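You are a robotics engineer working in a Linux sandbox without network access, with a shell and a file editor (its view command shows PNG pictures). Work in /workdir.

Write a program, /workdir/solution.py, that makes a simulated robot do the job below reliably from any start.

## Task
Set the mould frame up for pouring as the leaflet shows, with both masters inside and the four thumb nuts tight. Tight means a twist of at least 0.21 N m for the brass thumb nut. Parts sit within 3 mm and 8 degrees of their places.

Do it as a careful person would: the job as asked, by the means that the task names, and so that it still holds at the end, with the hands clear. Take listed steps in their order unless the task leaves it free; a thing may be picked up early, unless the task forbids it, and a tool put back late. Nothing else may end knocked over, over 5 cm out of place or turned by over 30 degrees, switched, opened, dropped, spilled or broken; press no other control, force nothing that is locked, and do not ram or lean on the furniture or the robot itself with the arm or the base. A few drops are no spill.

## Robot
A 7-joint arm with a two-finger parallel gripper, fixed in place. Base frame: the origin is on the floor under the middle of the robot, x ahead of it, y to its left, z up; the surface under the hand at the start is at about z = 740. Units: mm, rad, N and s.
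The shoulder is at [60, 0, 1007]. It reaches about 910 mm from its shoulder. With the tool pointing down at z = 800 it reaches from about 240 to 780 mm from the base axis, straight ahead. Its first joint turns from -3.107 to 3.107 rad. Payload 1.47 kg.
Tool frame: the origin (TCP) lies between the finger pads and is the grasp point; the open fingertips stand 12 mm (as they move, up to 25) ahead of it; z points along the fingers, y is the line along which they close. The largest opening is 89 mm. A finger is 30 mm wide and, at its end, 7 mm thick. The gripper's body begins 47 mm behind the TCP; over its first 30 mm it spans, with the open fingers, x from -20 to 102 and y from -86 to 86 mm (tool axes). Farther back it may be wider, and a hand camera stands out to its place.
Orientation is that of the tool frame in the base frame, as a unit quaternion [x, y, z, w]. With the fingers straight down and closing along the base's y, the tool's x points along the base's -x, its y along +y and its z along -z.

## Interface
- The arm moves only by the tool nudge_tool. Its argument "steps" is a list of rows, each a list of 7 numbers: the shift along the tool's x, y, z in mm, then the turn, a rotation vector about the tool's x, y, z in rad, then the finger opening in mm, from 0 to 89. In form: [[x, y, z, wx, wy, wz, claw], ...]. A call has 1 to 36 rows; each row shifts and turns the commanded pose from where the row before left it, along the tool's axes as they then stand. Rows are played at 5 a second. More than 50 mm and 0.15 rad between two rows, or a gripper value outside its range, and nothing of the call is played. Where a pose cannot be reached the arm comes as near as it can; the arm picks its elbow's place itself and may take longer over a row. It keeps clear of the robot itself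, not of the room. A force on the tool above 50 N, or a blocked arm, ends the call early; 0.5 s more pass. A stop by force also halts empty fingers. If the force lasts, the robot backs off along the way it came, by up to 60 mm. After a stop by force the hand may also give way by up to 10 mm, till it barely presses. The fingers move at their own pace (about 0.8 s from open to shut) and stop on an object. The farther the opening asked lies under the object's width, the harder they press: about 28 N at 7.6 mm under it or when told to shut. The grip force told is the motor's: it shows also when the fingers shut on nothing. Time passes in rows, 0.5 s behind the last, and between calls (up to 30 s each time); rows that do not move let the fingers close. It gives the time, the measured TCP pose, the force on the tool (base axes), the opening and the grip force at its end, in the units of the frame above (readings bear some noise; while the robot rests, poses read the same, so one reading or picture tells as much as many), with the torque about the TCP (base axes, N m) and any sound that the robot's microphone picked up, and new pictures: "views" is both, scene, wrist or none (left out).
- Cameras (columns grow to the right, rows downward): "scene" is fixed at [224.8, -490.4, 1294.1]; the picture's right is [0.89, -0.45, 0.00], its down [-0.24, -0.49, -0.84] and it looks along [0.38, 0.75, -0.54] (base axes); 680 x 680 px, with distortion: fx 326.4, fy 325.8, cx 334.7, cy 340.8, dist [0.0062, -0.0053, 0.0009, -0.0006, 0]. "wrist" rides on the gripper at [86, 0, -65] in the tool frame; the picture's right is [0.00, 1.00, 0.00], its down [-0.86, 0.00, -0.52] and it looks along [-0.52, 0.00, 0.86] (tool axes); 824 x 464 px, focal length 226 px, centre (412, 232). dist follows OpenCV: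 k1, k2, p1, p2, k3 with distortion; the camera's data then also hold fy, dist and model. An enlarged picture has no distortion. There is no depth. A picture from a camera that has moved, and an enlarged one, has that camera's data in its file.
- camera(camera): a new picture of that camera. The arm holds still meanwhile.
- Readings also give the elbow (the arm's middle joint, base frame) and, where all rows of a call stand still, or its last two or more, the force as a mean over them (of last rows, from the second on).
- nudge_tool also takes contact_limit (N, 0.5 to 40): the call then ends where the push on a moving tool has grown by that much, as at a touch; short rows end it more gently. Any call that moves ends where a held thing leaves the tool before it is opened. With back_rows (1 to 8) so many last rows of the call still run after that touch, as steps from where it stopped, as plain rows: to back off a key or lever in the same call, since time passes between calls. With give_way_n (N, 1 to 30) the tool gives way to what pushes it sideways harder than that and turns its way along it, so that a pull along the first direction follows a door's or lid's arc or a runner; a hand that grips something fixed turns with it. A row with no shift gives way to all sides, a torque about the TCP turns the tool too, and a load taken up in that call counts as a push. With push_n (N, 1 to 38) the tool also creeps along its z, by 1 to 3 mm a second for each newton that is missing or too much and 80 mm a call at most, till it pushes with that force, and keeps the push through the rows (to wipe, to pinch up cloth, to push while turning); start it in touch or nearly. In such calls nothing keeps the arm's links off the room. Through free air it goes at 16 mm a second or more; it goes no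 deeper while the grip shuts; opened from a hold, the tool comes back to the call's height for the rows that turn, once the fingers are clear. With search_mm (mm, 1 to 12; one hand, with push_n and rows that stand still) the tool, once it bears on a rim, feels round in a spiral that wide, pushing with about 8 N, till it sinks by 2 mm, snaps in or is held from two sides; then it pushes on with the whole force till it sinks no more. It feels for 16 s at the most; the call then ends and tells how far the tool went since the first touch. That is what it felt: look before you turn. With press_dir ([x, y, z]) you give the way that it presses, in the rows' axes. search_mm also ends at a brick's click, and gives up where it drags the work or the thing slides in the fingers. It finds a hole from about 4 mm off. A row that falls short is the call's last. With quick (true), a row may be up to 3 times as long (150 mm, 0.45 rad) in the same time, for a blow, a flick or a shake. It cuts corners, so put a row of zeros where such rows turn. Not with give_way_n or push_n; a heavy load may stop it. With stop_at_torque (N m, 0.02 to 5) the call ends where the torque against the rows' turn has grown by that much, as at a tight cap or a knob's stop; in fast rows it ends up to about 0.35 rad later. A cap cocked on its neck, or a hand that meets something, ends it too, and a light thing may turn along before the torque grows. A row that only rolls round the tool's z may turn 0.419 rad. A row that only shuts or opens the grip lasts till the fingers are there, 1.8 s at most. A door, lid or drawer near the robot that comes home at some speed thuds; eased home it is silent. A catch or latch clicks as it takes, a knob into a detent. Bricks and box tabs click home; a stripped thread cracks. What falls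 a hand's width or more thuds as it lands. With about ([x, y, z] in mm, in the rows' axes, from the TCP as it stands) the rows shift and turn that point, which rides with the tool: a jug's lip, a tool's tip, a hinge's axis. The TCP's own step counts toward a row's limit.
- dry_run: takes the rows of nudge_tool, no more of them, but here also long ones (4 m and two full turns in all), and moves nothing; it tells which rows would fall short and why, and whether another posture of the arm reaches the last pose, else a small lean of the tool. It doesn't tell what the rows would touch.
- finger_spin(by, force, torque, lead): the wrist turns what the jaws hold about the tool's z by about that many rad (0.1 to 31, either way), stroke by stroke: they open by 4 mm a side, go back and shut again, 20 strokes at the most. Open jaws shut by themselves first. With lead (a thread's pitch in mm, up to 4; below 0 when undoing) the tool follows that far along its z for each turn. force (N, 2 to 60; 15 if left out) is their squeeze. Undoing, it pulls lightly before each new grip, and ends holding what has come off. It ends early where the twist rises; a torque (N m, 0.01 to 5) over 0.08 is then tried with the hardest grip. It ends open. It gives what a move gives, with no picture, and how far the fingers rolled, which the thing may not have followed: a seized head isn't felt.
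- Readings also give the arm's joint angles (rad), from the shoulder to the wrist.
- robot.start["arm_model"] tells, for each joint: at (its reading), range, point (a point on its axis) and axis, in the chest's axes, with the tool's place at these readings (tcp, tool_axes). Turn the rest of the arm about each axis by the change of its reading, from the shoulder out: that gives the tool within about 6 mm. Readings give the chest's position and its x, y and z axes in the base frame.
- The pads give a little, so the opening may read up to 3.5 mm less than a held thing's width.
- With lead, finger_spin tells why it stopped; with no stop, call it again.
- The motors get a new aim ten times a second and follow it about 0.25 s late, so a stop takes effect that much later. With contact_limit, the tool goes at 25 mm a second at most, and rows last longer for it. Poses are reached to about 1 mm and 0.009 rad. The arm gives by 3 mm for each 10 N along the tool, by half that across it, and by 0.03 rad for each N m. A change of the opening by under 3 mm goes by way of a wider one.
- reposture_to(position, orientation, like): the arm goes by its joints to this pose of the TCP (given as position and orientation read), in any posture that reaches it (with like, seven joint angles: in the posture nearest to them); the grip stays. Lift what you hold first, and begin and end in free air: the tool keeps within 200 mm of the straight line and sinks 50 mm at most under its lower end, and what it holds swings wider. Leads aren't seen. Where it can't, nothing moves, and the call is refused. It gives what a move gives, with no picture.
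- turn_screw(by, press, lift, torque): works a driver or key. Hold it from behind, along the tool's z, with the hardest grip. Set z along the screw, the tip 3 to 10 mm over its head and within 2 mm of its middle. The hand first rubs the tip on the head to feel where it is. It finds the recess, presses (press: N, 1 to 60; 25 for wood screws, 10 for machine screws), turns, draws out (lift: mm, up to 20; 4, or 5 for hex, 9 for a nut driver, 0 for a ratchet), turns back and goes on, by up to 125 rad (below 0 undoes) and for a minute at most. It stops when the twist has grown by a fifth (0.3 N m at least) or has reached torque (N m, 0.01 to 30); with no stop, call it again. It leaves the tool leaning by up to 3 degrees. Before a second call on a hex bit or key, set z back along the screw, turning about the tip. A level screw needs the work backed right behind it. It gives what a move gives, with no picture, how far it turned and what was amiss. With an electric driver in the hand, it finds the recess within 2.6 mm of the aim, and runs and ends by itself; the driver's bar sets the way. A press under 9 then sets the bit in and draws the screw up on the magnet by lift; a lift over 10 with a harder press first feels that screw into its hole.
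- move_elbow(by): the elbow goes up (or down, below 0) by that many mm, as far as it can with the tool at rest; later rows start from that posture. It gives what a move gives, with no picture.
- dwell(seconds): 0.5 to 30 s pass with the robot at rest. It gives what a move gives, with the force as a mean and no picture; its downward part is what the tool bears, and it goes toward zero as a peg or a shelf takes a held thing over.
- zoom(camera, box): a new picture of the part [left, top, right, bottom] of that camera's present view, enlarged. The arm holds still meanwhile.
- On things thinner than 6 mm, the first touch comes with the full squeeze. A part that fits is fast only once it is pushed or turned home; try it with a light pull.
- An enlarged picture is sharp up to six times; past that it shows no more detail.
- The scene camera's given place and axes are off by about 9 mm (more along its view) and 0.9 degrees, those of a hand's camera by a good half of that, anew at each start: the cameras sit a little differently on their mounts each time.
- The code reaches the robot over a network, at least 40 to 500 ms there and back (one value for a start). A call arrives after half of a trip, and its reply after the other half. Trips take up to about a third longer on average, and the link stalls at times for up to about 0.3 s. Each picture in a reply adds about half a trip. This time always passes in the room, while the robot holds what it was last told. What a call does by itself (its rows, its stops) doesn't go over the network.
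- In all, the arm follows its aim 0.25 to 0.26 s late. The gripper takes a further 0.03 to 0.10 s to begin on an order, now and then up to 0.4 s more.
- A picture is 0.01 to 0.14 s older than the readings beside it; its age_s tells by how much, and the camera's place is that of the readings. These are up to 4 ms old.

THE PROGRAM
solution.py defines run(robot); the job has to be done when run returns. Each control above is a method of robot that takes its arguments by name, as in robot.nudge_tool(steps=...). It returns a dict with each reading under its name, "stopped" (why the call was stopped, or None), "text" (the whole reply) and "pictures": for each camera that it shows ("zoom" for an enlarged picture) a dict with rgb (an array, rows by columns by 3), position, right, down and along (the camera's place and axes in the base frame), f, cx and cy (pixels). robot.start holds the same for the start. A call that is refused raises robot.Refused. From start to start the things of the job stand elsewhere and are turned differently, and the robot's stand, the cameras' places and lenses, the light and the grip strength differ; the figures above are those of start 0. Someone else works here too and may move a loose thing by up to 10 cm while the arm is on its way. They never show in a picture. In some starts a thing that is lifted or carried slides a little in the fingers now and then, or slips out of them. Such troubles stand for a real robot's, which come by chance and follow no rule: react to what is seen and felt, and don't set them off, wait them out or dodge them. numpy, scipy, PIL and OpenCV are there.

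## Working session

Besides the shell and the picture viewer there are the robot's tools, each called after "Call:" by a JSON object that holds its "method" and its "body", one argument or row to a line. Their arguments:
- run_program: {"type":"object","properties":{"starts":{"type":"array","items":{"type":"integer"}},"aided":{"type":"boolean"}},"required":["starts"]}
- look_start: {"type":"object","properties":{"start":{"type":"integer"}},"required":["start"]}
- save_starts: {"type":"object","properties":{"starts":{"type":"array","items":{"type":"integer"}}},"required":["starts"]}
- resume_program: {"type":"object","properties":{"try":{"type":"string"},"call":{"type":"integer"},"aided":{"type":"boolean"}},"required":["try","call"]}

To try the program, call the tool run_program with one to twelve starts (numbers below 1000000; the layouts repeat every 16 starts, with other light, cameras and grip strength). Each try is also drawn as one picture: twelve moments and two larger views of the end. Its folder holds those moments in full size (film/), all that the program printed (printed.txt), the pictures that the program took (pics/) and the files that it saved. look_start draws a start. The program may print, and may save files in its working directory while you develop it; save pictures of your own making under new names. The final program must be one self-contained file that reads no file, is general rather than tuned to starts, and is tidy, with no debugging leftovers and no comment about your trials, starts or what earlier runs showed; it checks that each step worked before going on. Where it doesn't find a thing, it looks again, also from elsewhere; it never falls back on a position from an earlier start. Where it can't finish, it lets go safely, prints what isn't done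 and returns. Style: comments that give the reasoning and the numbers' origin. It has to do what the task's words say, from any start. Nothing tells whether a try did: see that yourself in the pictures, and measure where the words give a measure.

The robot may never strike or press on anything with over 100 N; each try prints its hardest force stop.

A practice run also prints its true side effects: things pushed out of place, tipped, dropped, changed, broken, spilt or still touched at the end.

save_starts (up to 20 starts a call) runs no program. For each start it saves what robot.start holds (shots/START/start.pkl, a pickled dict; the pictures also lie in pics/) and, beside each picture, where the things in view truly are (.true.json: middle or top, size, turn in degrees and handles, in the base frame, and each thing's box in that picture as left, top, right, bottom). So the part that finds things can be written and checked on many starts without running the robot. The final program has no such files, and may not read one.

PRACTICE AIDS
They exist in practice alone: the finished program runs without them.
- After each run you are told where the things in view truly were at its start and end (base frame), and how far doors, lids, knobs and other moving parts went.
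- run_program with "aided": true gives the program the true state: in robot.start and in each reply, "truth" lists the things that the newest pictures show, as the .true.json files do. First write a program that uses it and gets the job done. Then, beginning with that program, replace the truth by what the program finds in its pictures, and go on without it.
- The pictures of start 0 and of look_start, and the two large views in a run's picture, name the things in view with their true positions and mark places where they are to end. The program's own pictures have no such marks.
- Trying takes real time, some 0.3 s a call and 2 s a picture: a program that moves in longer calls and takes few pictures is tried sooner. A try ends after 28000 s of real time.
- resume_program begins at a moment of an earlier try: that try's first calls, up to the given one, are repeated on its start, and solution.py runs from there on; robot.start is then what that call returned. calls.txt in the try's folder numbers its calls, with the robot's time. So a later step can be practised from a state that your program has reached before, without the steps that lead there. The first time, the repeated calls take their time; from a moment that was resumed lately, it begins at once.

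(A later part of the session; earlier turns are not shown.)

Call:
{"method": "run_program", "body": {
  "starts": [72,73,74,75,76,77,78,79,80,81,82,83]
}}

```text
start 72: the program ran to its end; ended at 1505 s after 683 calls; force stops 0; side effects: none; picture: runs/053_start72/film.png
truly, at the start (base frame, mm): mould frame base middle [403.0, 357.0, 788.0], turned -37.0 degrees; toadstool master middle [381.0, 171.0, 762.0], turned -94.0 degrees; acorn master middle [552.0, 43.0, 762.0], turned 2.0 degrees; blue register key middle [564.0, 137.0, 751.0], turned -43.0 degrees; blue register key middle [429.0, 204.0, 751.0], turned 102.0 degrees; blue register key middle [660.0, 288.0, 751.0], turned 54.0 degrees; blue register key middle [591.0, 118.0, 751.0], turned -7.0 degrees; slotted corner post middle [187.0, 388.0, 770.0], turned -28.0 degrees; slotted corner post middle [77.0, 502.0, 770.0], turned 71.0 degrees; slotted corner post middle [135.0, 559.0, 770.0], turned -170.0 degrees; slotted corner post middle [144.0, 455.0, 770.0], turned -100.0 degrees; short acrylic wall middle [504.0, 193.0, 778.0], turned -48.0 degrees; short acrylic wall middle [531.0, 218.0, 778.0], turned -48.0 degrees; long acrylic wall middle [558.0, 243.0, 778.0], turned -48.0 degrees; long acrylic wall middle [586.0, 268.0, 778.0], turned -48.0 degrees; teal top plate middle [268.0, 516.0, 758.0], turned -51.0 degrees
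truly, at the end (base frame, mm): mould frame base middle [402.0, 357.0, 788.0], turned -37.0 degrees; toadstool master middle [384.0, 371.0, 779.0], turned -1.0 degrees; acorn master middle [421.0, 342.0, 779.0], turned 28.0 degrees; blue register key middle [388.0, 404.0, 768.0], turned -50.0 degrees; blue register key middle [352.0, 356.0, 768.0], turned 95.0 degrees; blue register key middle [451.0, 357.0, 768.0], turned -102.0 degrees; blue register key middle [416.0, 309.0, 768.0], turned 106.0 degrees; slotted corner post middle [319.0, 357.0, 787.0], turned -34.0 degrees; slotted corner post middle [423.0, 278.0, 787.0], turned 51.0 degrees; slotted corner post middle [484.0, 357.0, 787.0], turned 55.0 degrees; slotted corner post middle [380.0, 436.0, 787.0], turned -128.0 degrees; short acrylic wall middle [349.0, 397.0, 787.0], turned 53.0 degrees; short acrylic wall middle [453.0, 318.0, 787.0], turned 53.0 degrees; long acrylic wall middle [371.0, 318.0, 787.0], turned -37.0 degrees; long acrylic wall middle [432.0, 396.0, 787.0], turned -37.0 degrees; teal top plate middle [402.0, 357.0, 821.0], turned -37.0 degrees
The mould frame is set up for pouring.

start 73: the program ran to its end; ended at 1763 s after 894 calls; force stops 0; side effects: none; picture: runs/053_start73/film.png
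truly, at the start (base frame, mm): mould frame base middle [382.0, 281.0, 788.0], turned -36.0 degrees; toadstool master middle [396.0, 80.0, 762.0], turned 82.0 degrees; acorn master middle [568.0, 50.0, 762.0], turned -42.0 degrees; blue register key middle [277.0, 209.0, 751.0], turned -138.0 degrees; blue register key middle [511.0, -20.0, 751.0], turned -92.0 degrees; blue register key middle [298.0, 147.0, 751.0], turned -66.0 degrees; blue register key middle [431.0, 45.0, 751.0], turned -172.0 degrees; slotted corner post middle [107.0, 391.0, 770.0], turned 21.0 degrees; slotted corner post middle [117.0, 474.0, 770.0], turned -143.0 degrees; slotted corner post middle [141.0, 363.0, 770.0], turned -29.0 degrees; slotted corner post middle [346.0, 633.0, 770.0], turned 103.0 degrees; short acrylic wall middle [498.0, 128.0, 778.0], turned -45.0 degrees; short acrylic wall middle [524.0, 154.0, 778.0], turned -45.0 degrees; long acrylic wall middle [550.0, 180.0, 778.0], turned -45.0 degrees; long acrylic wall middle [576.0, 206.0, 778.0], turned -45.0 degrees; teal top plate middle [241.0, 425.0, 758.0], turned -36.0 degrees
truly, at the end (base frame, mm): mould frame base middle [381.0, 281.0, 788.0], turned -36.0 degrees; toadstool master middle [363.0, 294.0, 779.0], turned -173.0 degrees; acorn master middle [400.0, 268.0, 779.0], turned 12.0 degrees; blue register key middle [366.0, 328.0, 768.0], turned 126.0 degrees; blue register key middle [430.0, 282.0, 768.0], turned 132.0 degrees; blue register key middle [331.0, 281.0, 768.0], turned -92.0 degrees; blue register key middle [395.0, 234.0, 768.0], turned -48.0 degrees; slotted corner post middle [357.0, 360.0, 787.0], turned -38.0 degrees; slotted corner post middle [403.0, 203.0, 787.0], turned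 -123.0 degrees; slotted corner post middle [298.0, 279.0, 787.0], turned -133.0 degrees; slotted corner post middle [463.0, 283.0, 787.0], turned 54.0 degrees; short acrylic wall middle [328.0, 320.0, 787.0], turned 54.0 degrees; short acrylic wall middle [433.0, 243.0, 787.0], turned 54.0 degrees; long acrylic wall middle [350.0, 240.0, 787.0], turned -36.0 degrees; long acrylic wall middle [410.0, 321.0, 787.0], turned 144.0 degrees; teal top plate middle [381.0, 281.0, 821.0], turned -36.0 degrees
The mould frame is set up for pouring.

start 74: the program ran to its end; ended at 1537 s after 682 calls; force stops 0; side effects: none; picture: runs/053_start74/film.png
truly, at the start (base frame, mm): mould frame base middle [367.0, 357.0, 788.0], turned -44.0 degrees; toadstool master middle [117.0, 352.0, 762.0], turned -117.0 degrees; acorn master middle [279.0, 265.0, 762.0], turned 124.0 degrees; blue register key middle [532.0, 94.0, 751.0], turned -116.0 degrees; blue register key middle [685.0, 291.0, 751.0], turned 134.0 degrees; blue register key middle [688.0, 174.0, 751.0], turned 168.0 degrees; blue register key middle [685.0, 118.0, 751.0], turned -17.0 degrees; slotted corner post middle [202.0, 273.0, 770.0], turned -154.0 degrees; slotted corner post middle [188.0, 625.0, 770.0], turned -59.0 degrees; slotted corner post middle [342.0, 186.0, 770.0], turned -55.0 degrees; slotted corner post middle [119.0, 431.0, 770.0], turned -168.0 degrees; short acrylic wall middle [456.0, 169.0, 778.0], turned -39.0 degrees; short acrylic wall middle [480.0, 198.0, 778.0], turned -39.0 degrees; long acrylic wall middle [503.0, 227.0, 778.0], turned -39.0 degrees; long acrylic wall middle [526.0, 255.0, 778.0], turned -39.0 degrees; teal top plate middle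 [215.0, 491.0, 758.0], turned -50.0 degrees
truly, at the end (base frame, mm): mould frame base middle [367.0, 358.0, 788.0], turned -44.0 degrees; toadstool master middle [352.0, 373.0, 779.0], turned -82.0 degrees; acorn master middle [384.0, 340.0, 779.0], turned 124.0 degrees; blue register key middle [317.0, 364.0, 768.0], turned -90.0 degrees; blue register key middle [416.0, 351.0, 768.0], turned -30.0 degrees; blue register key middle [374.0, 309.0, 768.0], turned -146.0 degrees; blue register key middle [359.0, 406.0, 768.0], turned -101.0 degrees; slotted corner post middle [285.0, 368.0, 787.0], turned -135.0 degrees; slotted corner post middle [449.0, 348.0, 787.0], turned -49.0 degrees; slotted corner post middle [355.0, 439.0, 787.0], turned 51.0 degrees; slotted corner post middle [378.0, 277.0, 787.0], turned 136.0 degrees; short acrylic wall middle [320.0, 403.0, 787.0], turned 45.0 degrees; short acrylic wall middle [413.0, 313.0, 787.0], turned 46.0 degrees; long acrylic wall middle [332.0, 322.0, 787.0], turned 136.0 degrees; long acrylic wall middle [402.0, 394.0, 787.0], turned 136.0 degrees; teal top plate middle [367.0, 357.0, 821.0], turned -44.0 degrees
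The mould frame is set up for pouring.

start 75: the program ran to its end; ended at 1569 s after 704 calls; force stops 0; side effects: none; picture: runs/053_start75/film.png
truly, at the start (base frame, mm): mould frame base middle [443.0, 262.0, 788.0], turned -45.0 degrees; toadstool master middle [202.0, 294.0, 762.0], turned 41.0 degrees; acorn master middle [264.0, 230.0, 762.0], turned -125.0 degrees; blue register key middle [302.0, 267.0, 751.0], turned -128.0 degrees; blue register key middle [718.0, 70.0, 751.0], turned 157.0 degrees; blue register key middle [324.0, 146.0, 751.0], turned -36.0 degrees; blue register key middle [494.0, -25.0, 751.0], turned -24.0 degrees; slotted corner post middle [156.0, 325.0, 770.0], turned 147.0 degrees; slotted corner post middle [178.0, 444.0, 770.0], turned -116.0 degrees; slotted corner post middle [177.0, 382.0, 770.0], turned 121.0 degrees; slotted corner post middle [409.0, 104.0, 770.0], turned 18.0 degrees; short acrylic wall middle [513.0, 36.0, 778.0], turned -54.0 degrees; short acrylic wall middle [543.0, 58.0, 778.0], turned -54.0 degrees; long acrylic wall middle [573.0, 80.0, 778.0], turned -54.0 degrees; long acrylic wall middle [603.0, 101.0, 778.0], turned -54.0 degrees; teal top plate middle [305.0, 410.0, 758.0], turned -42.0 degrees
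truly, at the end (base frame, mm): mould frame base middle [442.0, 262.0, 788.0], turned -45.0 degrees; toadstool master middle [427.0, 279.0, 779.0], turned -124.0 degrees; acorn master middle [460.0, 245.0, 779.0], turned -130.0 degrees; blue register key middle [435.0, 312.0, 768.0], turned 127.0 degrees; blue register key middle [491.0, 255.0, 768.0], turned -68.0 degrees; blue register key middle [393.0, 269.0, 768.0], turned -51.0 degrees; blue register key middle [449.0, 213.0, 768.0], turned 11.0 degrees; slotted corner post middle [361.0, 272.0, 787.0], turned 134.0 degrees; slotted corner post middle [524.0, 252.0, 787.0], turned 46.0 degrees; slotted corner post middle [453.0, 180.0, 787.0], turned 135.0 degrees; slotted corner post middle [432.0, 344.0, 787.0], turned -45.0 degrees; short acrylic wall middle [396.0, 307.0, 787.0], turned 45.0 degrees; short acrylic wall middle [488.0, 216.0, 787.0], turned 45.0 degrees; long acrylic wall middle [407.0, 226.0, 787.0], turned -45.0 degrees; long acrylic wall middle [478.0, 297.0, 787.0], turned -45.0 degrees; teal top plate middle [443.0, 262.0, 821.0], turned -45.0 degrees
The mould frame is set up for pouring.

start 76: the program ran to its end; ended at 1560 s after 661 calls; force stops 0; side effects: none; picture: runs/053_start76/film.png
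truly, at the start (base frame, mm): mould frame base middle [396.0, 378.0, 788.0], turned -136.0 degrees; toadstool master middle [311.0, 269.0, 762.0], turned 160.0 degrees; acorn master middle [359.0, 230.0, 762.0], turned -46.0 degrees; blue register key middle [506.0, 46.0, 751.0], turned 152.0 degrees; blue register key middle [470.0, 106.0, 751.0], turned -36.0 degrees; blue register key middle [634.0, 133.0, 751.0], turned 30.0 degrees; blue register key middle [428.0, 133.0, 751.0], turned -57.0 degrees; slotted corner post middle [246.0, 346.0, 770.0], turned 47.0 degrees; slotted corner post middle [236.0, 280.0, 770.0], turned -124.0 degrees; slotted corner post middle [137.0, 425.0, 770.0], turned -101.0 degrees; slotted corner post middle [397.0, 188.0, 770.0], turned 9.0 degrees; short acrylic wall middle [483.0, 189.0, 778.0], turned -33.0 degrees; short acrylic wall middle [503.0, 220.0, 778.0], turned -33.0 degrees; long acrylic wall middle [523.0, 251.0, 778.0], turned -33.0 degrees; long acrylic wall middle [544.0, 282.0, 778.0], turned -33.0 degrees; teal top plate middle [242.0, 532.0, 758.0], turned -69.0 degrees
truly, at the end (base frame, mm): mould frame base middle [395.0, 379.0, 788.0], turned -136.0 degrees; toadstool master middle [411.0, 395.0, 779.0], turned 164.0 degrees; acorn master middle [377.0, 362.0, 779.0], turned -22.0 degrees; blue register key middle [345.0, 372.0, 768.0], turned 135.0 degrees; blue register key middle [444.0, 385.0, 768.0], turned 98.0 degrees; blue register key middle [387.0, 330.0, 768.0], turned 94.0 degrees; blue register key middle [404.0, 428.0, 768.0], turned 146.0 degrees; slotted corner post middle [313.0, 369.0, 787.0], turned 51.0 degrees; slotted corner post middle [407.0, 461.0, 787.0], turned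 -55.0 degrees; slotted corner post middle [382.0, 298.0, 787.0], turned -134.0 degrees; slotted corner post middle [476.0, 389.0, 787.0], turned -48.0 degrees; short acrylic wall middle [441.0, 424.0, 787.0], turned 135.0 degrees; short acrylic wall middle [348.0, 333.0, 787.0], turned 133.0 degrees; long acrylic wall middle [359.0, 417.0, 787.0], turned 44.0 degrees; long acrylic wall middle [429.0, 343.0, 787.0], turned 44.0 degrees; teal top plate middle [394.0, 379.0, 821.0], turned 44.0 degrees
The mould frame is set up for pouring.

start 77: the program ran to its end; ended at 1415 s after 631 calls; force stops 0; side effects: none; picture: runs/053_start77/film.png
truly, at the start (base frame, mm): mould frame base middle [438.0, -82.0, 788.0], turned -90.0 degrees; toadstool master middle [343.0, 155.0, 762.0], turned 66.0 degrees; acorn master middle [334.0, 72.0, 762.0], turned -161.0 degrees; blue register key middle [326.0, -72.0, 751.0], turned 168.0 degrees; blue register key middle [298.0, -6.0, 751.0], turned 18.0 degrees; blue register key middle [333.0, -111.0, 751.0], turned -73.0 degrees; blue register key middle [660.0, -381.0, 751.0], turned -48.0 degrees; slotted corner post middle [385.0, 265.0, 770.0], turned -86.0 degrees; slotted corner post middle [335.0, 24.0, 770.0], turned -179.0 degrees; slotted corner post middle [339.0, 209.0, 770.0], turned 108.0 degrees; slotted corner post middle [336.0, -161.0, 770.0], turned 169.0 degrees; short acrylic wall middle [400.0, -318.0, 778.0], turned -75.0 degrees; short acrylic wall middle [436.0, -308.0, 778.0], turned -75.0 degrees; long acrylic wall middle [471.0, -299.0, 778.0], turned -75.0 degrees; long acrylic wall middle [507.0, -290.0, 778.0], turned -75.0 degrees; teal top plate middle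 [458.0, 149.0, 758.0], turned -90.0 degrees
truly, at the end (base frame, mm): mould frame base middle [438.0, -81.0, 788.0], turned -89.0 degrees; toadstool master middle [438.0, -60.0, 779.0], turned -94.0 degrees; acorn master middle [438.0, -106.0, 779.0], turned 109.0 degrees; blue register key middle [467.0, -41.0, 768.0], turned 147.0 degrees; blue register key middle [408.0, -42.0, 768.0], turned -21.0 degrees; blue register key middle [408.0, -122.0, 768.0], turned -143.0 degrees; blue register key middle [468.0, -121.0, 768.0], turned 173.0 degrees; slotted corner post middle [488.0, -146.0, 787.0], turned 91.0 degrees; slotted corner post middle [387.0, -17.0, 787.0], turned -179.0 degrees; slotted corner post middle [388.0, -147.0, 787.0], turned 90.0 degrees; slotted corner post middle [487.0, -16.0, 787.0], turned 179.0 degrees; short acrylic wall middle [437.0, -17.0, 787.0], turned 1.0 degrees; short acrylic wall middle [439.0, -147.0, 787.0], turned 1.0 degrees; long acrylic wall middle [388.0, -82.0, 787.0], turned -90.0 degrees; long acrylic wall middle [488.0, -82.0, 787.0], turned -89.0 degrees; teal top plate middle [437.0, -81.0, 821.0], turned -90.0 degrees
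The mould frame is set up for pouring.

start 78: the program ran to its end; ended at 1509 s after 702 calls; force stops 0; side effects: none; picture: runs/053_start78/film.png
truly, at the start (base frame, mm): mould frame base middle [479.0, 371.0, 788.0], turned -50.0 degrees; toadstool master middle [393.0, 282.0, 762.0], turned -177.0 degrees; acorn master middle [556.0, 97.0, 762.0], turned -68.0 degrees; blue register key middle [325.0, 380.0, 751.0], turned -141.0 degrees; blue register key middle [767.0, 123.0, 751.0], turned -33.0 degrees; blue register key middle [340.0, 300.0, 751.0], turned -169.0 degrees; slotted corner post middle [265.0, 354.0, 770.0], turned -92.0 degrees; slotted corner post middle [198.0, 478.0, 770.0], turned -95.0 degrees; slotted corner post middle [125.0, 502.0, 770.0], turned -66.0 degrees; slotted corner post middle [455.0, 235.0, 770.0], turned -113.0 degrees; short acrylic wall middle [559.0, 211.0, 778.0], turned -51.0 degrees; short acrylic wall middle [588.0, 235.0, 778.0], turned -51.0 degrees; long acrylic wall middle [617.0, 258.0, 778.0], turned -51.0 degrees; long acrylic wall middle [646.0, 281.0, 778.0], turned -51.0 degrees; teal top plate middle [324.0, 515.0, 758.0], turned -40.0 degrees; orange pouring cone middle [425.0, 740.0, 765.0], turned 163.0 degrees
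truly, at the end (base frame, mm): mould frame base middle [479.0, 371.0, 788.0], turned -51.0 degrees; toadstool master middle [464.0, 387.0, 779.0], turned -108.0 degrees; acorn master middle [494.0, 353.0, 779.0], turned -39.0 degrees; blue register key middle [477.0, 421.0, 768.0], turned 108.0 degrees; blue register key middle [480.0, 321.0, 768.0], turned -124.0 degrees; blue register key middle [430.0, 383.0, 768.0], turned -141.0 degrees; blue register key middle [527.0, 359.0, 768.0], turned -3.0 degrees; slotted corner post middle [399.0, 390.0, 787.0], turned -140.0 degrees; slotted corner post middle [482.0, 289.0, 787.0], turned -141.0 degrees; slotted corner post middle [559.0, 352.0, 787.0], turned 125.0 degrees; slotted corner post middle [476.0, 453.0, 787.0], turned -48.0 degrees; short acrylic wall middle [438.0, 421.0, 787.0], turned 39.0 degrees; short acrylic wall middle [520.0, 321.0, 787.0], turned 40.0 degrees; long acrylic wall middle [440.0, 340.0, 787.0], turned 129.0 degrees; long acrylic wall middle [517.0, 404.0, 787.0], turned 129.0 degrees; teal top plate middle [479.0, 372.0, 821.0], turned -51.0 degrees
The mould frame is set up for pouring.

start 79: the program ran to its end; ended at 1541 s after 660 calls; force stops 0; side effects: none; picture: runs/053_start79/film.png
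truly, at the start (base frame, mm): mould frame base middle [479.0, 27.0, 788.0], turned -83.0 degrees; toadstool master middle [349.0, 59.0, 762.0], turned 82.0 degrees; acorn master middle [334.0, 263.0, 762.0], turned 47.0 degrees; blue register key middle [635.0, -223.0, 751.0], turned -60.0 degrees; blue register key middle [510.0, -363.0, 751.0], turned -48.0 degrees; blue register key middle [680.0, -223.0, 751.0], turned -135.0 degrees; blue register key middle [404.0, -311.0, 751.0], turned 14.0 degrees; slotted corner post middle [399.0, 347.0, 770.0], turned -108.0 degrees; slotted corner post middle [332.0, 180.0, 770.0], turned -68.0 degrees; slotted corner post middle [521.0, 341.0, 770.0], turned 169.0 degrees; slotted corner post middle [377.0, 154.0, 770.0], turned 65.0 degrees; short acrylic wall middle [440.0, -191.0, 778.0], turned -110.0 degrees; short acrylic wall middle [474.0, -204.0, 778.0], turned -110.0 degrees; long acrylic wall middle [509.0, -217.0, 778.0], turned -110.0 degrees; long acrylic wall middle [544.0, -230.0, 778.0], turned -110.0 degrees; teal top plate middle [517.0, 224.0, 758.0], turned -94.0 degrees
truly, at the end (base frame, mm): mould frame base middle [477.0, 28.0, 788.0], turned -82.0 degrees; toadstool master middle [474.0, 49.0, 779.0], turned 39.0 degrees; acorn master middle [480.0, 4.0, 779.0], turned 15.0 degrees; blue register key middle [453.0, -16.0, 768.0], turned 47.0 degrees; blue register key middle [502.0, 71.0, 768.0], turned -100.0 degrees; blue register key middle [512.0, -8.0, 768.0], turned 92.0 degrees; blue register key middle [442.0, 63.0, 768.0], turned 52.0 degrees; slotted corner post middle [436.0, -43.0, 787.0], turned -176.0 degrees; slotted corner post middle [419.0, 85.0, 787.0], turned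 -82.0 degrees; slotted corner post middle [535.0, -30.0, 787.0], turned 95.0 degrees; slotted corner post middle [518.0, 99.0, 787.0], turned 12.0 degrees; short acrylic wall middle [469.0, 92.0, 787.0], turned 8.0 degrees; short acrylic wall middle [486.0, -37.0, 787.0], turned 8.0 degrees; long acrylic wall middle [428.0, 21.0, 787.0], turned -82.0 degrees; long acrylic wall middle [527.0, 34.0, 787.0], turned -83.0 degrees; teal top plate middle [477.0, 27.0, 821.0], turned -82.0 degrees
The mould frame is set up for pouring.

start 80: the program ran to its end; ended at 1573 s after 644 calls; force stops 0; side effects: none; picture: runs/053_start80/film.png
truly, at the start (base frame, mm): mould frame base middle [435.0, 274.0, 788.0], turned -53.0 degrees; toadstool master middle [262.0, 209.0, 762.0], turned -45.0 degrees; acorn master middle [318.0, 188.0, 762.0], turned 17.0 degrees; blue register key middle [219.0, 302.0, 751.0], turned -161.0 degrees; blue register key middle [789.0, 85.0, 751.0], turned 173.0 degrees; blue register key middle [384.0, 116.0, 751.0], turned -151.0 degrees; blue register key middle [675.0, 112.0, 751.0], turned -26.0 degrees; slotted corner post middle [299.0, 251.0, 770.0], turned 47.0 degrees; slotted corner post middle [180.0, 354.0, 770.0], turned 156.0 degrees; slotted corner post middle [234.0, 508.0, 770.0], turned 26.0 degrees; slotted corner post middle [364.0, 160.0, 770.0], turned 47.0 degrees; short acrylic wall middle [516.0, 116.0, 778.0], turned -49.0 degrees; short acrylic wall middle [543.0, 140.0, 778.0], turned -49.0 degrees; long acrylic wall middle [571.0, 165.0, 778.0], turned -49.0 degrees; long acrylic wall middle [599.0, 189.0, 778.0], turned -49.0 degrees; teal top plate middle [300.0, 409.0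, 758.0], turned -45.0 degrees
truly, at the end (base frame, mm): mould frame base middle [434.0, 275.0, 788.0], turned -53.0 degrees; toadstool master middle [421.0, 292.0, 779.0], turned -137.0 degrees; acorn master middle [449.0, 256.0, 779.0], turned 84.0 degrees; blue register key middle [386.0, 288.0, 768.0], turned 106.0 degrees; blue register key middle [482.0, 261.0, 768.0], turned 130.0 degrees; blue register key middle [434.0, 324.0, 768.0], turned -154.0 degrees; blue register key middle [434.0, 225.0, 768.0], turned 81.0 degrees; slotted corner post middle [435.0, 357.0, 787.0], turned 127.0 degrees; slotted corner post middle [434.0, 192.0, 787.0], turned 127.0 degrees; slotted corner post middle [513.0, 253.0, 787.0], turned -143.0 degrees; slotted corner post middle [355.0, 297.0, 787.0], turned 38.0 degrees; short acrylic wall middle [395.0, 327.0, 787.0], turned 37.0 degrees; short acrylic wall middle [474.0, 223.0, 787.0], turned 37.0 degrees; long acrylic wall middle [395.0, 244.0, 787.0], turned -53.0 degrees; long acrylic wall middle [474.0, 305.0, 787.0], turned -53.0 degrees; teal top plate middle [434.0, 275.0, 821.0], turned -53.0 degrees
The mould frame is set up for pouring.

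start 81: the program ran to its end; ended at 1434 s after 631 calls; force stops 0; side effects: none; picture: runs/053_start81/film.png
truly, at the start (base frame, mm): mould frame base middle [380.0, 338.0, 788.0], turned -51.0 degrees; toadstool master middle [320.0, 206.0, 762.0], turned -157.0 degrees; acorn master middle [404.0, 99.0, 762.0], turned -170.0 degrees; blue register key middle [533.0, 96.0, 751.0], turned -42.0 degrees; blue register key middle [539.0, 0.0, 751.0], turned 60.0 degrees; blue register key middle [377.0, 158.0, 751.0], turned -4.0 degrees; blue register key middle [712.0, 155.0, 751.0], turned 43.0 degrees; slotted corner post middle [138.0, 525.0, 770.0], turned 142.0 degrees; slotted corner post middle [124.0, 350.0, 770.0], turned -167.0 degrees; slotted corner post middle [90.0, 398.0, 770.0], turned 46.0 degrees; slotted corner post middle [229.0, 294.0, 770.0], turned -65.0 degrees; short acrylic wall middle [466.0, 162.0, 778.0], turned -51.0 degrees; short acrylic wall middle [495.0, 185.0, 778.0], turned -51.0 degrees; long acrylic wall middle [523.0, 209.0, 778.0], turned -51.0 degrees; long acrylic wall middle [552.0, 232.0, 778.0], turned -51.0 degrees; teal top plate middle [201.0, 430.0, 758.0], turned -43.0 degrees
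truly, at the end (base frame, mm): mould frame base middle [379.0, 338.0, 788.0], turned -50.0 degrees; toadstool master middle [365.0, 355.0, 779.0], turned 175.0 degrees; acorn master middle [394.0, 320.0, 779.0], turned -151.0 degrees; blue register key middle [381.0, 289.0, 768.0], turned 78.0 degrees; blue register key middle [376.0, 387.0, 768.0], turned -1.0 degrees; blue register key middle [331.0, 350.0, 768.0], turned -54.0 degrees; blue register key middle [427.0, 327.0, 768.0], turned 113.0 degrees; slotted corner post middle [459.0, 320.0, 787.0], turned -51.0 degrees; slotted corner post middle [376.0, 421.0, 787.0], turned -142.0 degrees; slotted corner post middle [382.0, 256.0, 787.0], turned 41.0 degrees; slotted corner post middle [299.0, 356.0, 787.0], turned -141.0 degrees; short acrylic wall middle [338.0, 389.0, 787.0], turned 40.0 degrees; short acrylic wall middle [421.0, 289.0, 787.0], turned 40.0 degrees; long acrylic wall middle [340.0, 305.0, 787.0], turned 130.0 degrees; long acrylic wall middle [417.0, 371.0, 787.0], turned 130.0 degrees; teal top plate middle [379.0, 338.0, 821.0], turned -50.0 degrees
The mould frame is set up for pouring.

start 82: the program ran to its end; ended at 2046 s after 874 calls; force stops 0; side effects: none; picture: runs/053_start82/film.png
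truly, at the start (base frame, mm): mould frame base middle [448.0, -69.0, 788.0], turned -92.0 degrees; toadstool master middle [299.0, -168.0, 762.0], turned 58.0 degrees; acorn master middle [324.0, -9.0, 762.0], turned 31.0 degrees; blue register key middle [346.0, -95.0, 751.0], turned 174.0 degrees; blue register key middle [423.0, -200.0, 751.0], turned -178.0 degrees; blue register key middle [308.0, -109.0, 751.0], turned 99.0 degrees; blue register key middle [547.0, -435.0, 751.0], turned -128.0 degrees; slotted corner post middle [525.0, 238.0, 770.0], turned -177.0 degrees; slotted corner post middle [300.0, -69.0, 770.0], turned -120.0 degrees; slotted corner post middle [291.0, -242.0, 770.0], turned -126.0 degrees; slotted corner post middle [300.0, 267.0, 770.0], turned 91.0 degrees; short acrylic wall middle [402.0, -284.0, 778.0], turned -85.0 degrees; short acrylic wall middle [438.0, -280.0, 778.0], turned -85.0 degrees; long acrylic wall middle [475.0, -277.0, 778.0], turned -85.0 degrees; long acrylic wall middle [512.0, -273.0, 778.0], turned -85.0 degrees; teal top plate middle [399.0, 134.0, 758.0], turned -95.0 degrees
truly, at the end (base frame, mm): mould frame base middle [447.0, -68.0, 788.0], turned -91.0 degrees; toadstool master middle [448.0, -47.0, 779.0], turned 37.0 degrees; acorn master middle [447.0, -92.0, 779.0], turned -10.0 degrees; blue register key middle [477.0, -29.0, 768.0], turned 83.0 degrees; blue register key middle [417.0, -107.0, 768.0], turned -79.0 degrees; blue register key middle [418.0, -28.0, 768.0], turned 178.0 degrees; blue register key middle [476.0, -109.0, 768.0], turned 60.0 degrees; slotted corner post middle [496.0, -135.0, 787.0], turned 87.0 degrees; slotted corner post middle [399.0, -3.0, 787.0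], turned -180.0 degrees; slotted corner post middle [499.0, -4.0, 787.0], turned 1.0 degrees; slotted corner post middle [396.0, -132.0, 787.0], turned -3.0 degrees; short acrylic wall middle [448.0, -4.0, 787.0], turned -1.0 degrees; short acrylic wall middle [446.0, -133.0, 787.0], turned -1.0 degrees; long acrylic wall middle [398.0, -68.0, 787.0], turned -91.0 degrees; long acrylic wall middle [498.0, -70.0, 787.0], turned -91.0 degrees; teal top plate middle [447.0, -67.0, 821.0], turned -91.0 degrees
The mould frame is set up for pouring.

start 83: the program ran to its end; ended at 1450 s after 652 calls; force stops 0; side effects: none; picture: runs/053_start83/film.png
truly, at the start (base frame, mm): mould frame base middle [302.0, 344.0, 788.0], turned -50.0 degrees; toadstool master middle [102.0, 416.0, 762.0], turned -153.0 degrees; acorn master middle [156.0, 307.0, 762.0], turned 102.0 degrees; blue register key middle [344.0, 124.0, 751.0], turned 124.0 degrees; blue register key middle [395.0, 138.0, 751.0], turned -138.0 degrees; blue register key middle [531.0, 91.0, 751.0], turned -154.0 degrees; blue register key middle [592.0, 235.0, 751.0], turned -22.0 degrees; slotted corner post middle [161.0, 381.0, 770.0], turned -19.0 degrees; slotted corner post middle [87.0, 620.0, 770.0], turned 138.0 degrees; slotted corner post middle [36.0, 484.0, 770.0], turned -26.0 degrees; slotted corner post middle [246.0, 245.0, 770.0], turned -143.0 degrees; short acrylic wall middle [427.0, 196.0, 778.0], turned -45.0 degrees; short acrylic wall middle [453.0, 222.0, 778.0], turned -45.0 degrees; long acrylic wall middle [479.0, 248.0, 778.0], turned -45.0 degrees; long acrylic wall middle [505.0, 275.0, 778.0], turned -45.0 degrees; teal top plate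 middle [168.0, 528.0, 758.0], turned -35.0 degrees
truly, at the end (base frame, mm): mould frame base middle [301.0, 344.0, 788.0], turned -50.0 degrees; toadstool master middle [286.0, 362.0, 779.0], turned -153.0 degrees; acorn master middle [315.0, 326.0, 779.0], turned 72.0 degrees; blue register key middle [252.0, 355.0, 768.0], turned 125.0 degrees; blue register key middle [298.0, 393.0, 768.0], turned 102.0 degrees; blue register key middle [304.0, 295.0, 768.0], turned -113.0 degrees; blue register key middle [349.0, 333.0, 768.0], turned 148.0 degrees; slotted corner post middle [297.0, 427.0, 787.0], turned -138.0 degrees; slotted corner post middle [381.0, 327.0, 787.0], turned 38.0 degrees; slotted corner post middle [304.0, 262.0, 787.0], turned -49.0 degrees; slotted corner post middle [220.0, 361.0, 787.0], turned -143.0 degrees; short acrylic wall middle [259.0, 393.0, 787.0], turned 41.0 degrees; short acrylic wall middle [342.0, 295.0, 787.0], turned 40.0 degrees; long acrylic wall middle [262.0, 312.0, 787.0], turned 130.0 degrees; long acrylic wall middle [339.0, 378.0, 787.0], turned 130.0 degrees; teal top plate middle [300.0, 344.0, 821.0], turned -50.0 degrees
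The mould frame is set up for pouring.
```

```bash
cd /workdir; ls runs/053_start72 runs/053_start72/film; ls runs/053_start72/pics | tail -12; ls runs/053_start72/pics | wc -l; head -30 runs/053_start72/calls.txt; tail -30 runs/053_start72/calls.txt; cat runs/053_start7*/printed.txt
```

```text
runs/053_start72:
calls.txt
film
film.png
pics
printed.txt
solution.py

runs/053_start72/film:
00_0s.png
01_38s.png
02_95s.png
03_135s.png
04_192s.png
05_269s.png
06_417s.png
07_576s.png
08_799s.png
09_1015s.png
10_1290s.png
11_1505s.png
695_zoom.json
695_zoom.png
716_zoom.json
716_zoom.png
720_zoom.json
720_zoom.png
729_zoom.json
729_zoom.png
731_zoom.json
731_zoom.png
741_zoom.json
741_zoom.png
226
1 2.5 s nudge_tool
2 3.6 s dwell
3 3.7 s camera
4 6.0 s nudge_tool
5 7.6 s reposture_to
6 9.8 s nudge_tool
7 10.8 s dwell
8 10.9 s camera
9 12.0 s dwell
10 12.0 s zoom
11 13.3 s nudge_tool
12 14.4 s dwell
13 14.5 s camera
14 15.6 s dwell
15 15.6 s zoom
16 18.2 s nudge_tool
17 19.2 s dwell
18 19.3 s zoom
19 21.2 s nudge_tool
20 22.3 s dwell
21 22.4 s zoom
22 24.7 s nudge_tool
23 25.8 s dwell
24 25.8 s zoom
25 28.9 s nudge_tool
26 30.1 s dwell
27 30.1 s zoom
28 32.6 s nudge_tool
29 33.8 s dwell
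30 33.9 s zoom
654 1471.3 s nudge_tool
655 1472.5 s nudge_tool
656 1473.5 s dwell
657 1473.6 s zoom
658 1476.7 s nudge_tool
659 1479.7 s nudge_tool
660 1480.8 s dwell
661 1480.8 s zoom
662 1482.2 s nudge_tool
663 1483.0 s nudge_tool
664 1483.8 s nudge_tool
665 1485.5 s nudge_tool
666 1487.0 s nudge_tool
667 1488.8 s nudge_tool
668 1491.0 s nudge_tool
669 1492.1 s dwell
670 1492.1 s zoom
671 1493.3 s dwell
672 1493.3 s zoom
673 1494.5 s nudge_tool
674 1495.9 s nudge_tool
675 1496.7 s nudge_tool
676 1498.5 s nudge_tool
677 1499.8 s nudge_tool
678 1500.8 s nudge_tool
679 1501.6 s nudge_tool
680 1502.6 s nudge_tool
681 1503.7 s dwell
682 1503.7 s zoom
683 1505.2 s nudge_tool
The mould frame is set up for pouring.
The mould frame is set up for pouring.
The mould frame is set up for pouring.
The mould frame is set up for pouring.
The mould frame is set up for pouring.
The mould frame is set up for pouring.
The mould frame is set up for pouring.
The mould frame is set up for pouring.
```

View /workdir/runs/053_start72/film.png

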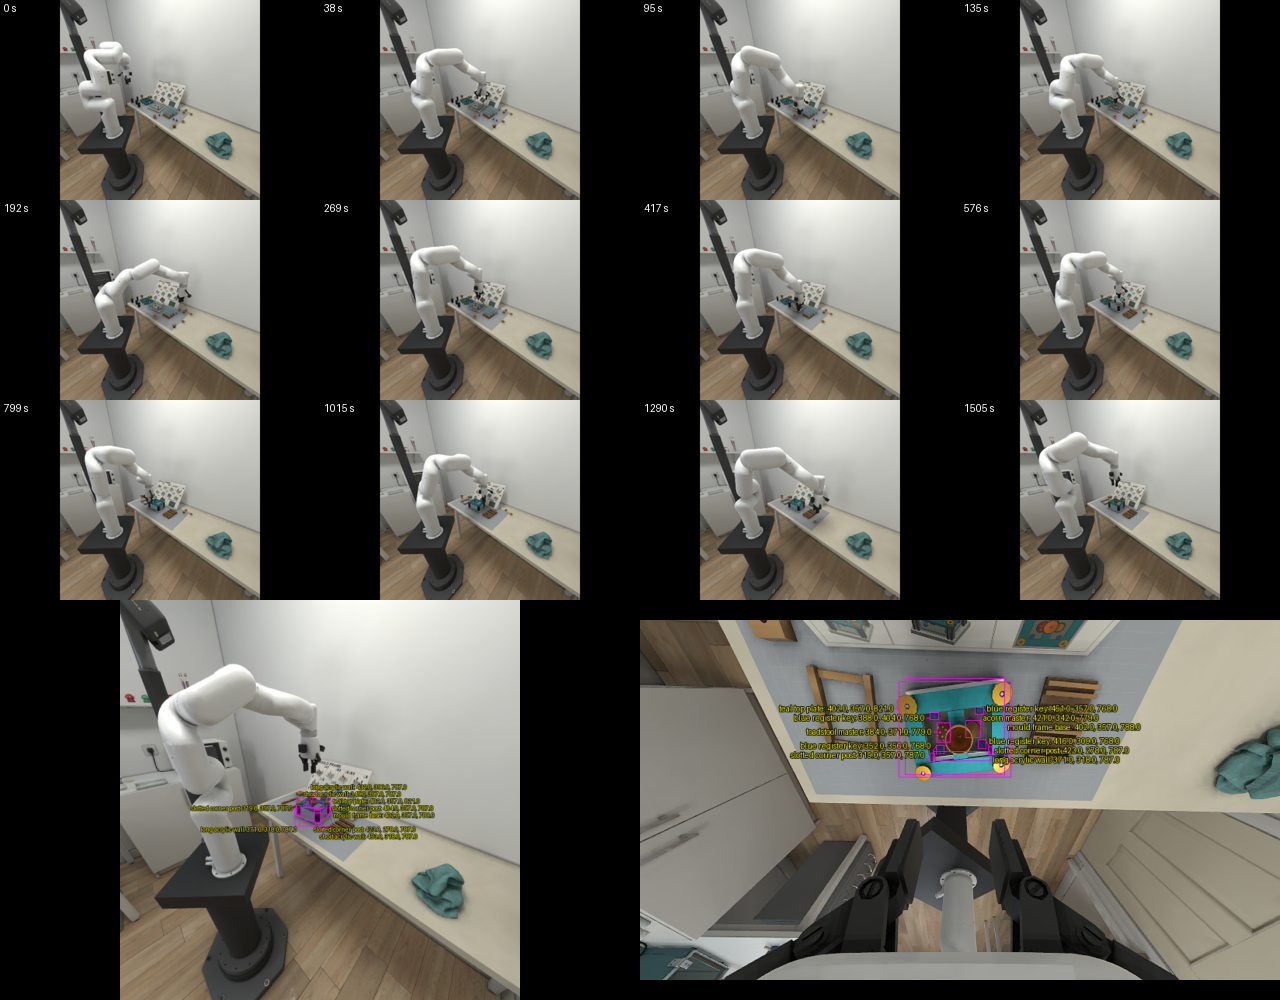

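```bash
cd /workdir; cat > /tmp/endm.py <<'E'
import sys,glob,cv2,numpy as np
run=sys.argv[1]
ds=sorted(glob.glob(f'runs/{int(run):03d}_start*'),key=lambda d:int(d.split('start')[1]))
a=[];b=[]
for d in ds:
    im=cv2.imread(d+'/film.png')[640:820,840:1080]
    im=cv2.resize(im,(400,300),interpolation=cv2.INTER_CUBIC); cv2.putText(im,d.split('start')[1],(5,25),0,0.9,(0,0,255),2); a.append(im)
    z=sorted(glob.glob(d+'/pics/*_zoom.png'),key=lambda f:int(f.split('/')[-1].split('_')[0]))[-1]
    im=cv2.imread(z); h,w=im.shape[:2]; s=min(400/w,300/h); im=cv2.resize(im,None,fx=s,fy=s,interpolation=cv2.INTER_AREA)
    c=np.zeros((300,400,3),np.uint8); c[:im.shape[0],:im.shape[1]]=im[:300,:400]; cv2.putText(c,d.split('start')[1],(5,25),0,0.9,(0,0,255),2); b.append(c)
def g(l):
    l=l+[np.zeros_like(l[0])]*(-len(l)%4)
    return np.vstack([np.hstack(l[i:i+4]) for i in range(0,len(l),4)])
cv2.imwrite('/tmp/end_a.png',g(a)); cv2.imwrite('/tmp/end_b.png',g(b))
E
python /tmp/endm.py 53; for d in runs/053_start*; do echo $d $(grep -c finger_spin $d/calls.txt) $(ls $d/pics/*.png | wc -l); done; cat runs/053_start73/calls.txt | awk '{print $4}' | sort | uniq -c; awk 'NF>4' runs/053_start*/calls.txt | head
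```

```text
runs/053_start72 11 113
runs/053_start73 10 154
runs/053_start74 9 121
runs/053_start75 10 124
runs/053_start76 11 106
runs/053_start77 12 106
runs/053_start78 9 118
runs/053_start79 9 106
runs/053_start80 10 111
runs/053_start81 10 104
runs/053_start82 8 147
runs/053_start83 9 106
     25 camera
    152 dwell
     10 finger_spin
      8 move_elbow
    565 nudge_tool
      7 reposture_to
    127 zoom
```

View /tmp/end_a.png

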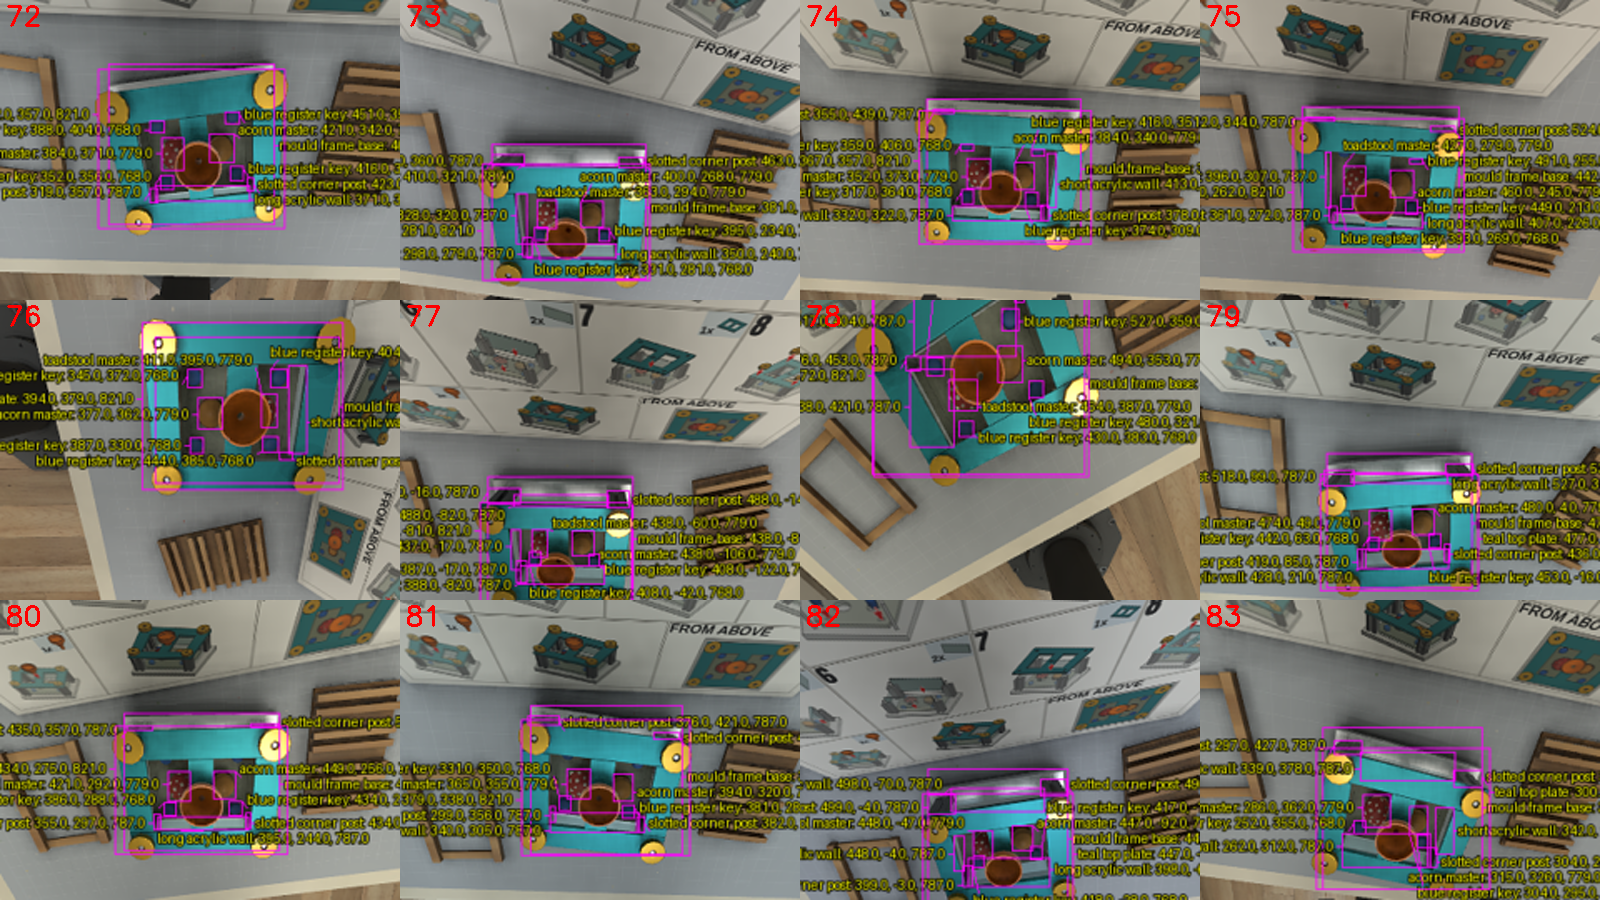

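View /tmp/end_b.png

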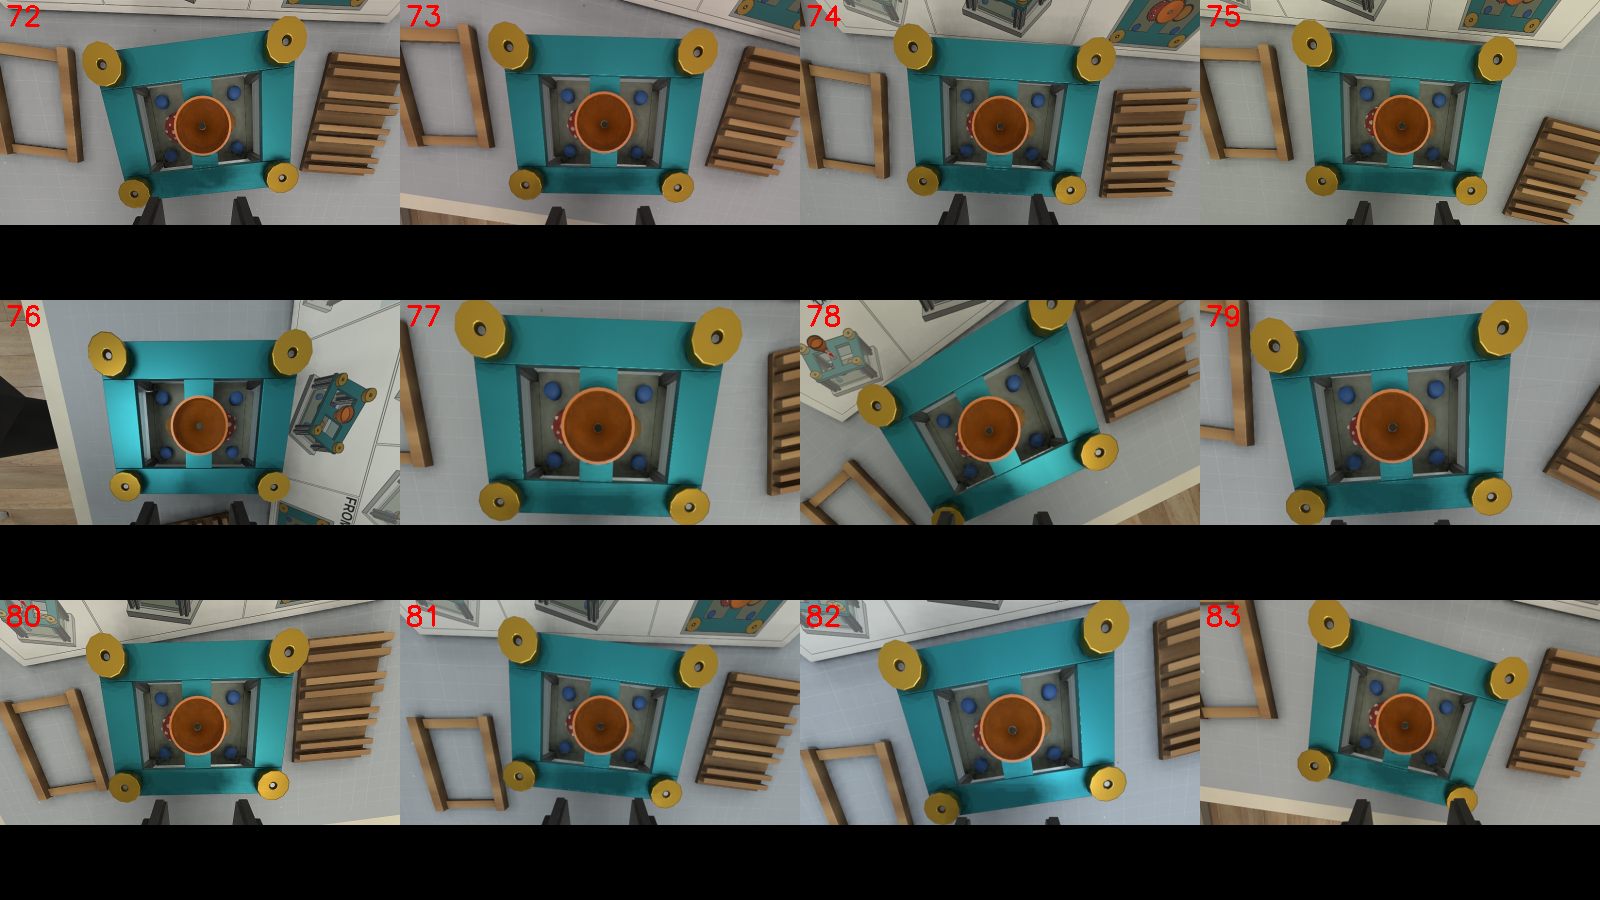

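```bash
cd /workdir; for d in runs/053_start*; do echo "$d: wide pictures at" $(ls $d/pics/*_wrist.png | sed 's/.*\///; s/_.*//' | sort -n | tr '\n' ' '); done; sed -n '/^class Work/,$p' solution.py
```

```text
runs/053_start72: wide pictures at 000 003 009 015 039 044 051 055 058 063 067
runs/053_start73: wide pictures at 000 003 012 017 049 054 061 065 068 073 077 326 329 333 337 340 547 550 553 557 560 573 576 579 583 586
runs/053_start74: wide pictures at 000 003 012 018 043 049 056 059 063 068 072 601 604 608 611 614 618 621 624 628 631
runs/053_start75: wide pictures at 000 003 012 018 042 048 055 058 062 067 071 507 510 513 518 521 685 688 691 696 699
runs/053_start76: wide pictures at 000 003 009 015 040 045 053 056 060 065 069
runs/053_start77: wide pictures at 000 003 009 015 041 048 056 061 065 068 072
runs/053_start78: wide pictures at 000 003 012 018 042 048 055 058 062 065 069 393 396 399 402 405
runs/053_start79: wide pictures at 000 003 010 016 041 047 054 058 061 066 070
runs/053_start80: wide pictures at 000 003 012 018 042 048 056 059 063 067 072
runs/053_start81: wide pictures at 000 004 021 027 051 057 064 067 072 076 079
runs/053_start82: wide pictures at 000 004 010 016 043 050 057 061 066 070 074 583 586 590 595 598 601 604 607 611 615 775 778 781 785 789
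runs/053_start83: wide pictures at 000 003 009 015 040 047 054 057 061 066 070
```

```bash
cd /workdir; cat > /tmp/sheet.py <<'E'
import sys,glob,cv2,numpy as np
t=[]
for spec in sys.argv[2:]:
    r,s,a,b=map(int,spec.split(':'))
    for f in sorted(glob.glob(f'runs/{r:03d}_start{s}/pics/*.png'),key=lambda f:int(f.split('/')[-1].split('_')[0])):
        n=int(f.split('/')[-1].split('_')[0])
        if a<=n<=b:
            im=cv2.resize(cv2.imread(f),(266,150),interpolation=cv2.INTER_AREA); cv2.putText(im,f'{s}:{n}',(3,16),0,0.55,(0,0,255),2); t.append(im)
t+= [np.zeros_like(t[0])]*(-len(t)%7)
cv2.imwrite(sys.argv[1],np.vstack([np.hstack(t[i:i+7]) for i in range(0,len(t),7)]))
print(len(t))
E
python /tmp/sheet.py /tmp/s1.png 53:73:285:420 53:73:510:760; python /tmp/sheet.py /tmp/s2.png 53:82:545:860;  python /tmp/sheet.py /tmp/s3.png 53:74:575:665 53:75:480:560 53:75:665:730 53:78:365:440; grep -n "^class \|^def run" solution.py
```

```text
70
56
70
27:class Trouble(Exception):
31:class FellShort(Trouble):
69:class Pose:
121:class Solid:
271:class Kind:
396:class Thing:
564:class Arm:
663:class View:
717:class Eye:
791:class Trace:
864:class Fit:
1256:class Hand:
1281:class Obstacles:
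1516:class Bench:
1923:class Seat:
1962:class Fitter:
2405:def run(robot):
```

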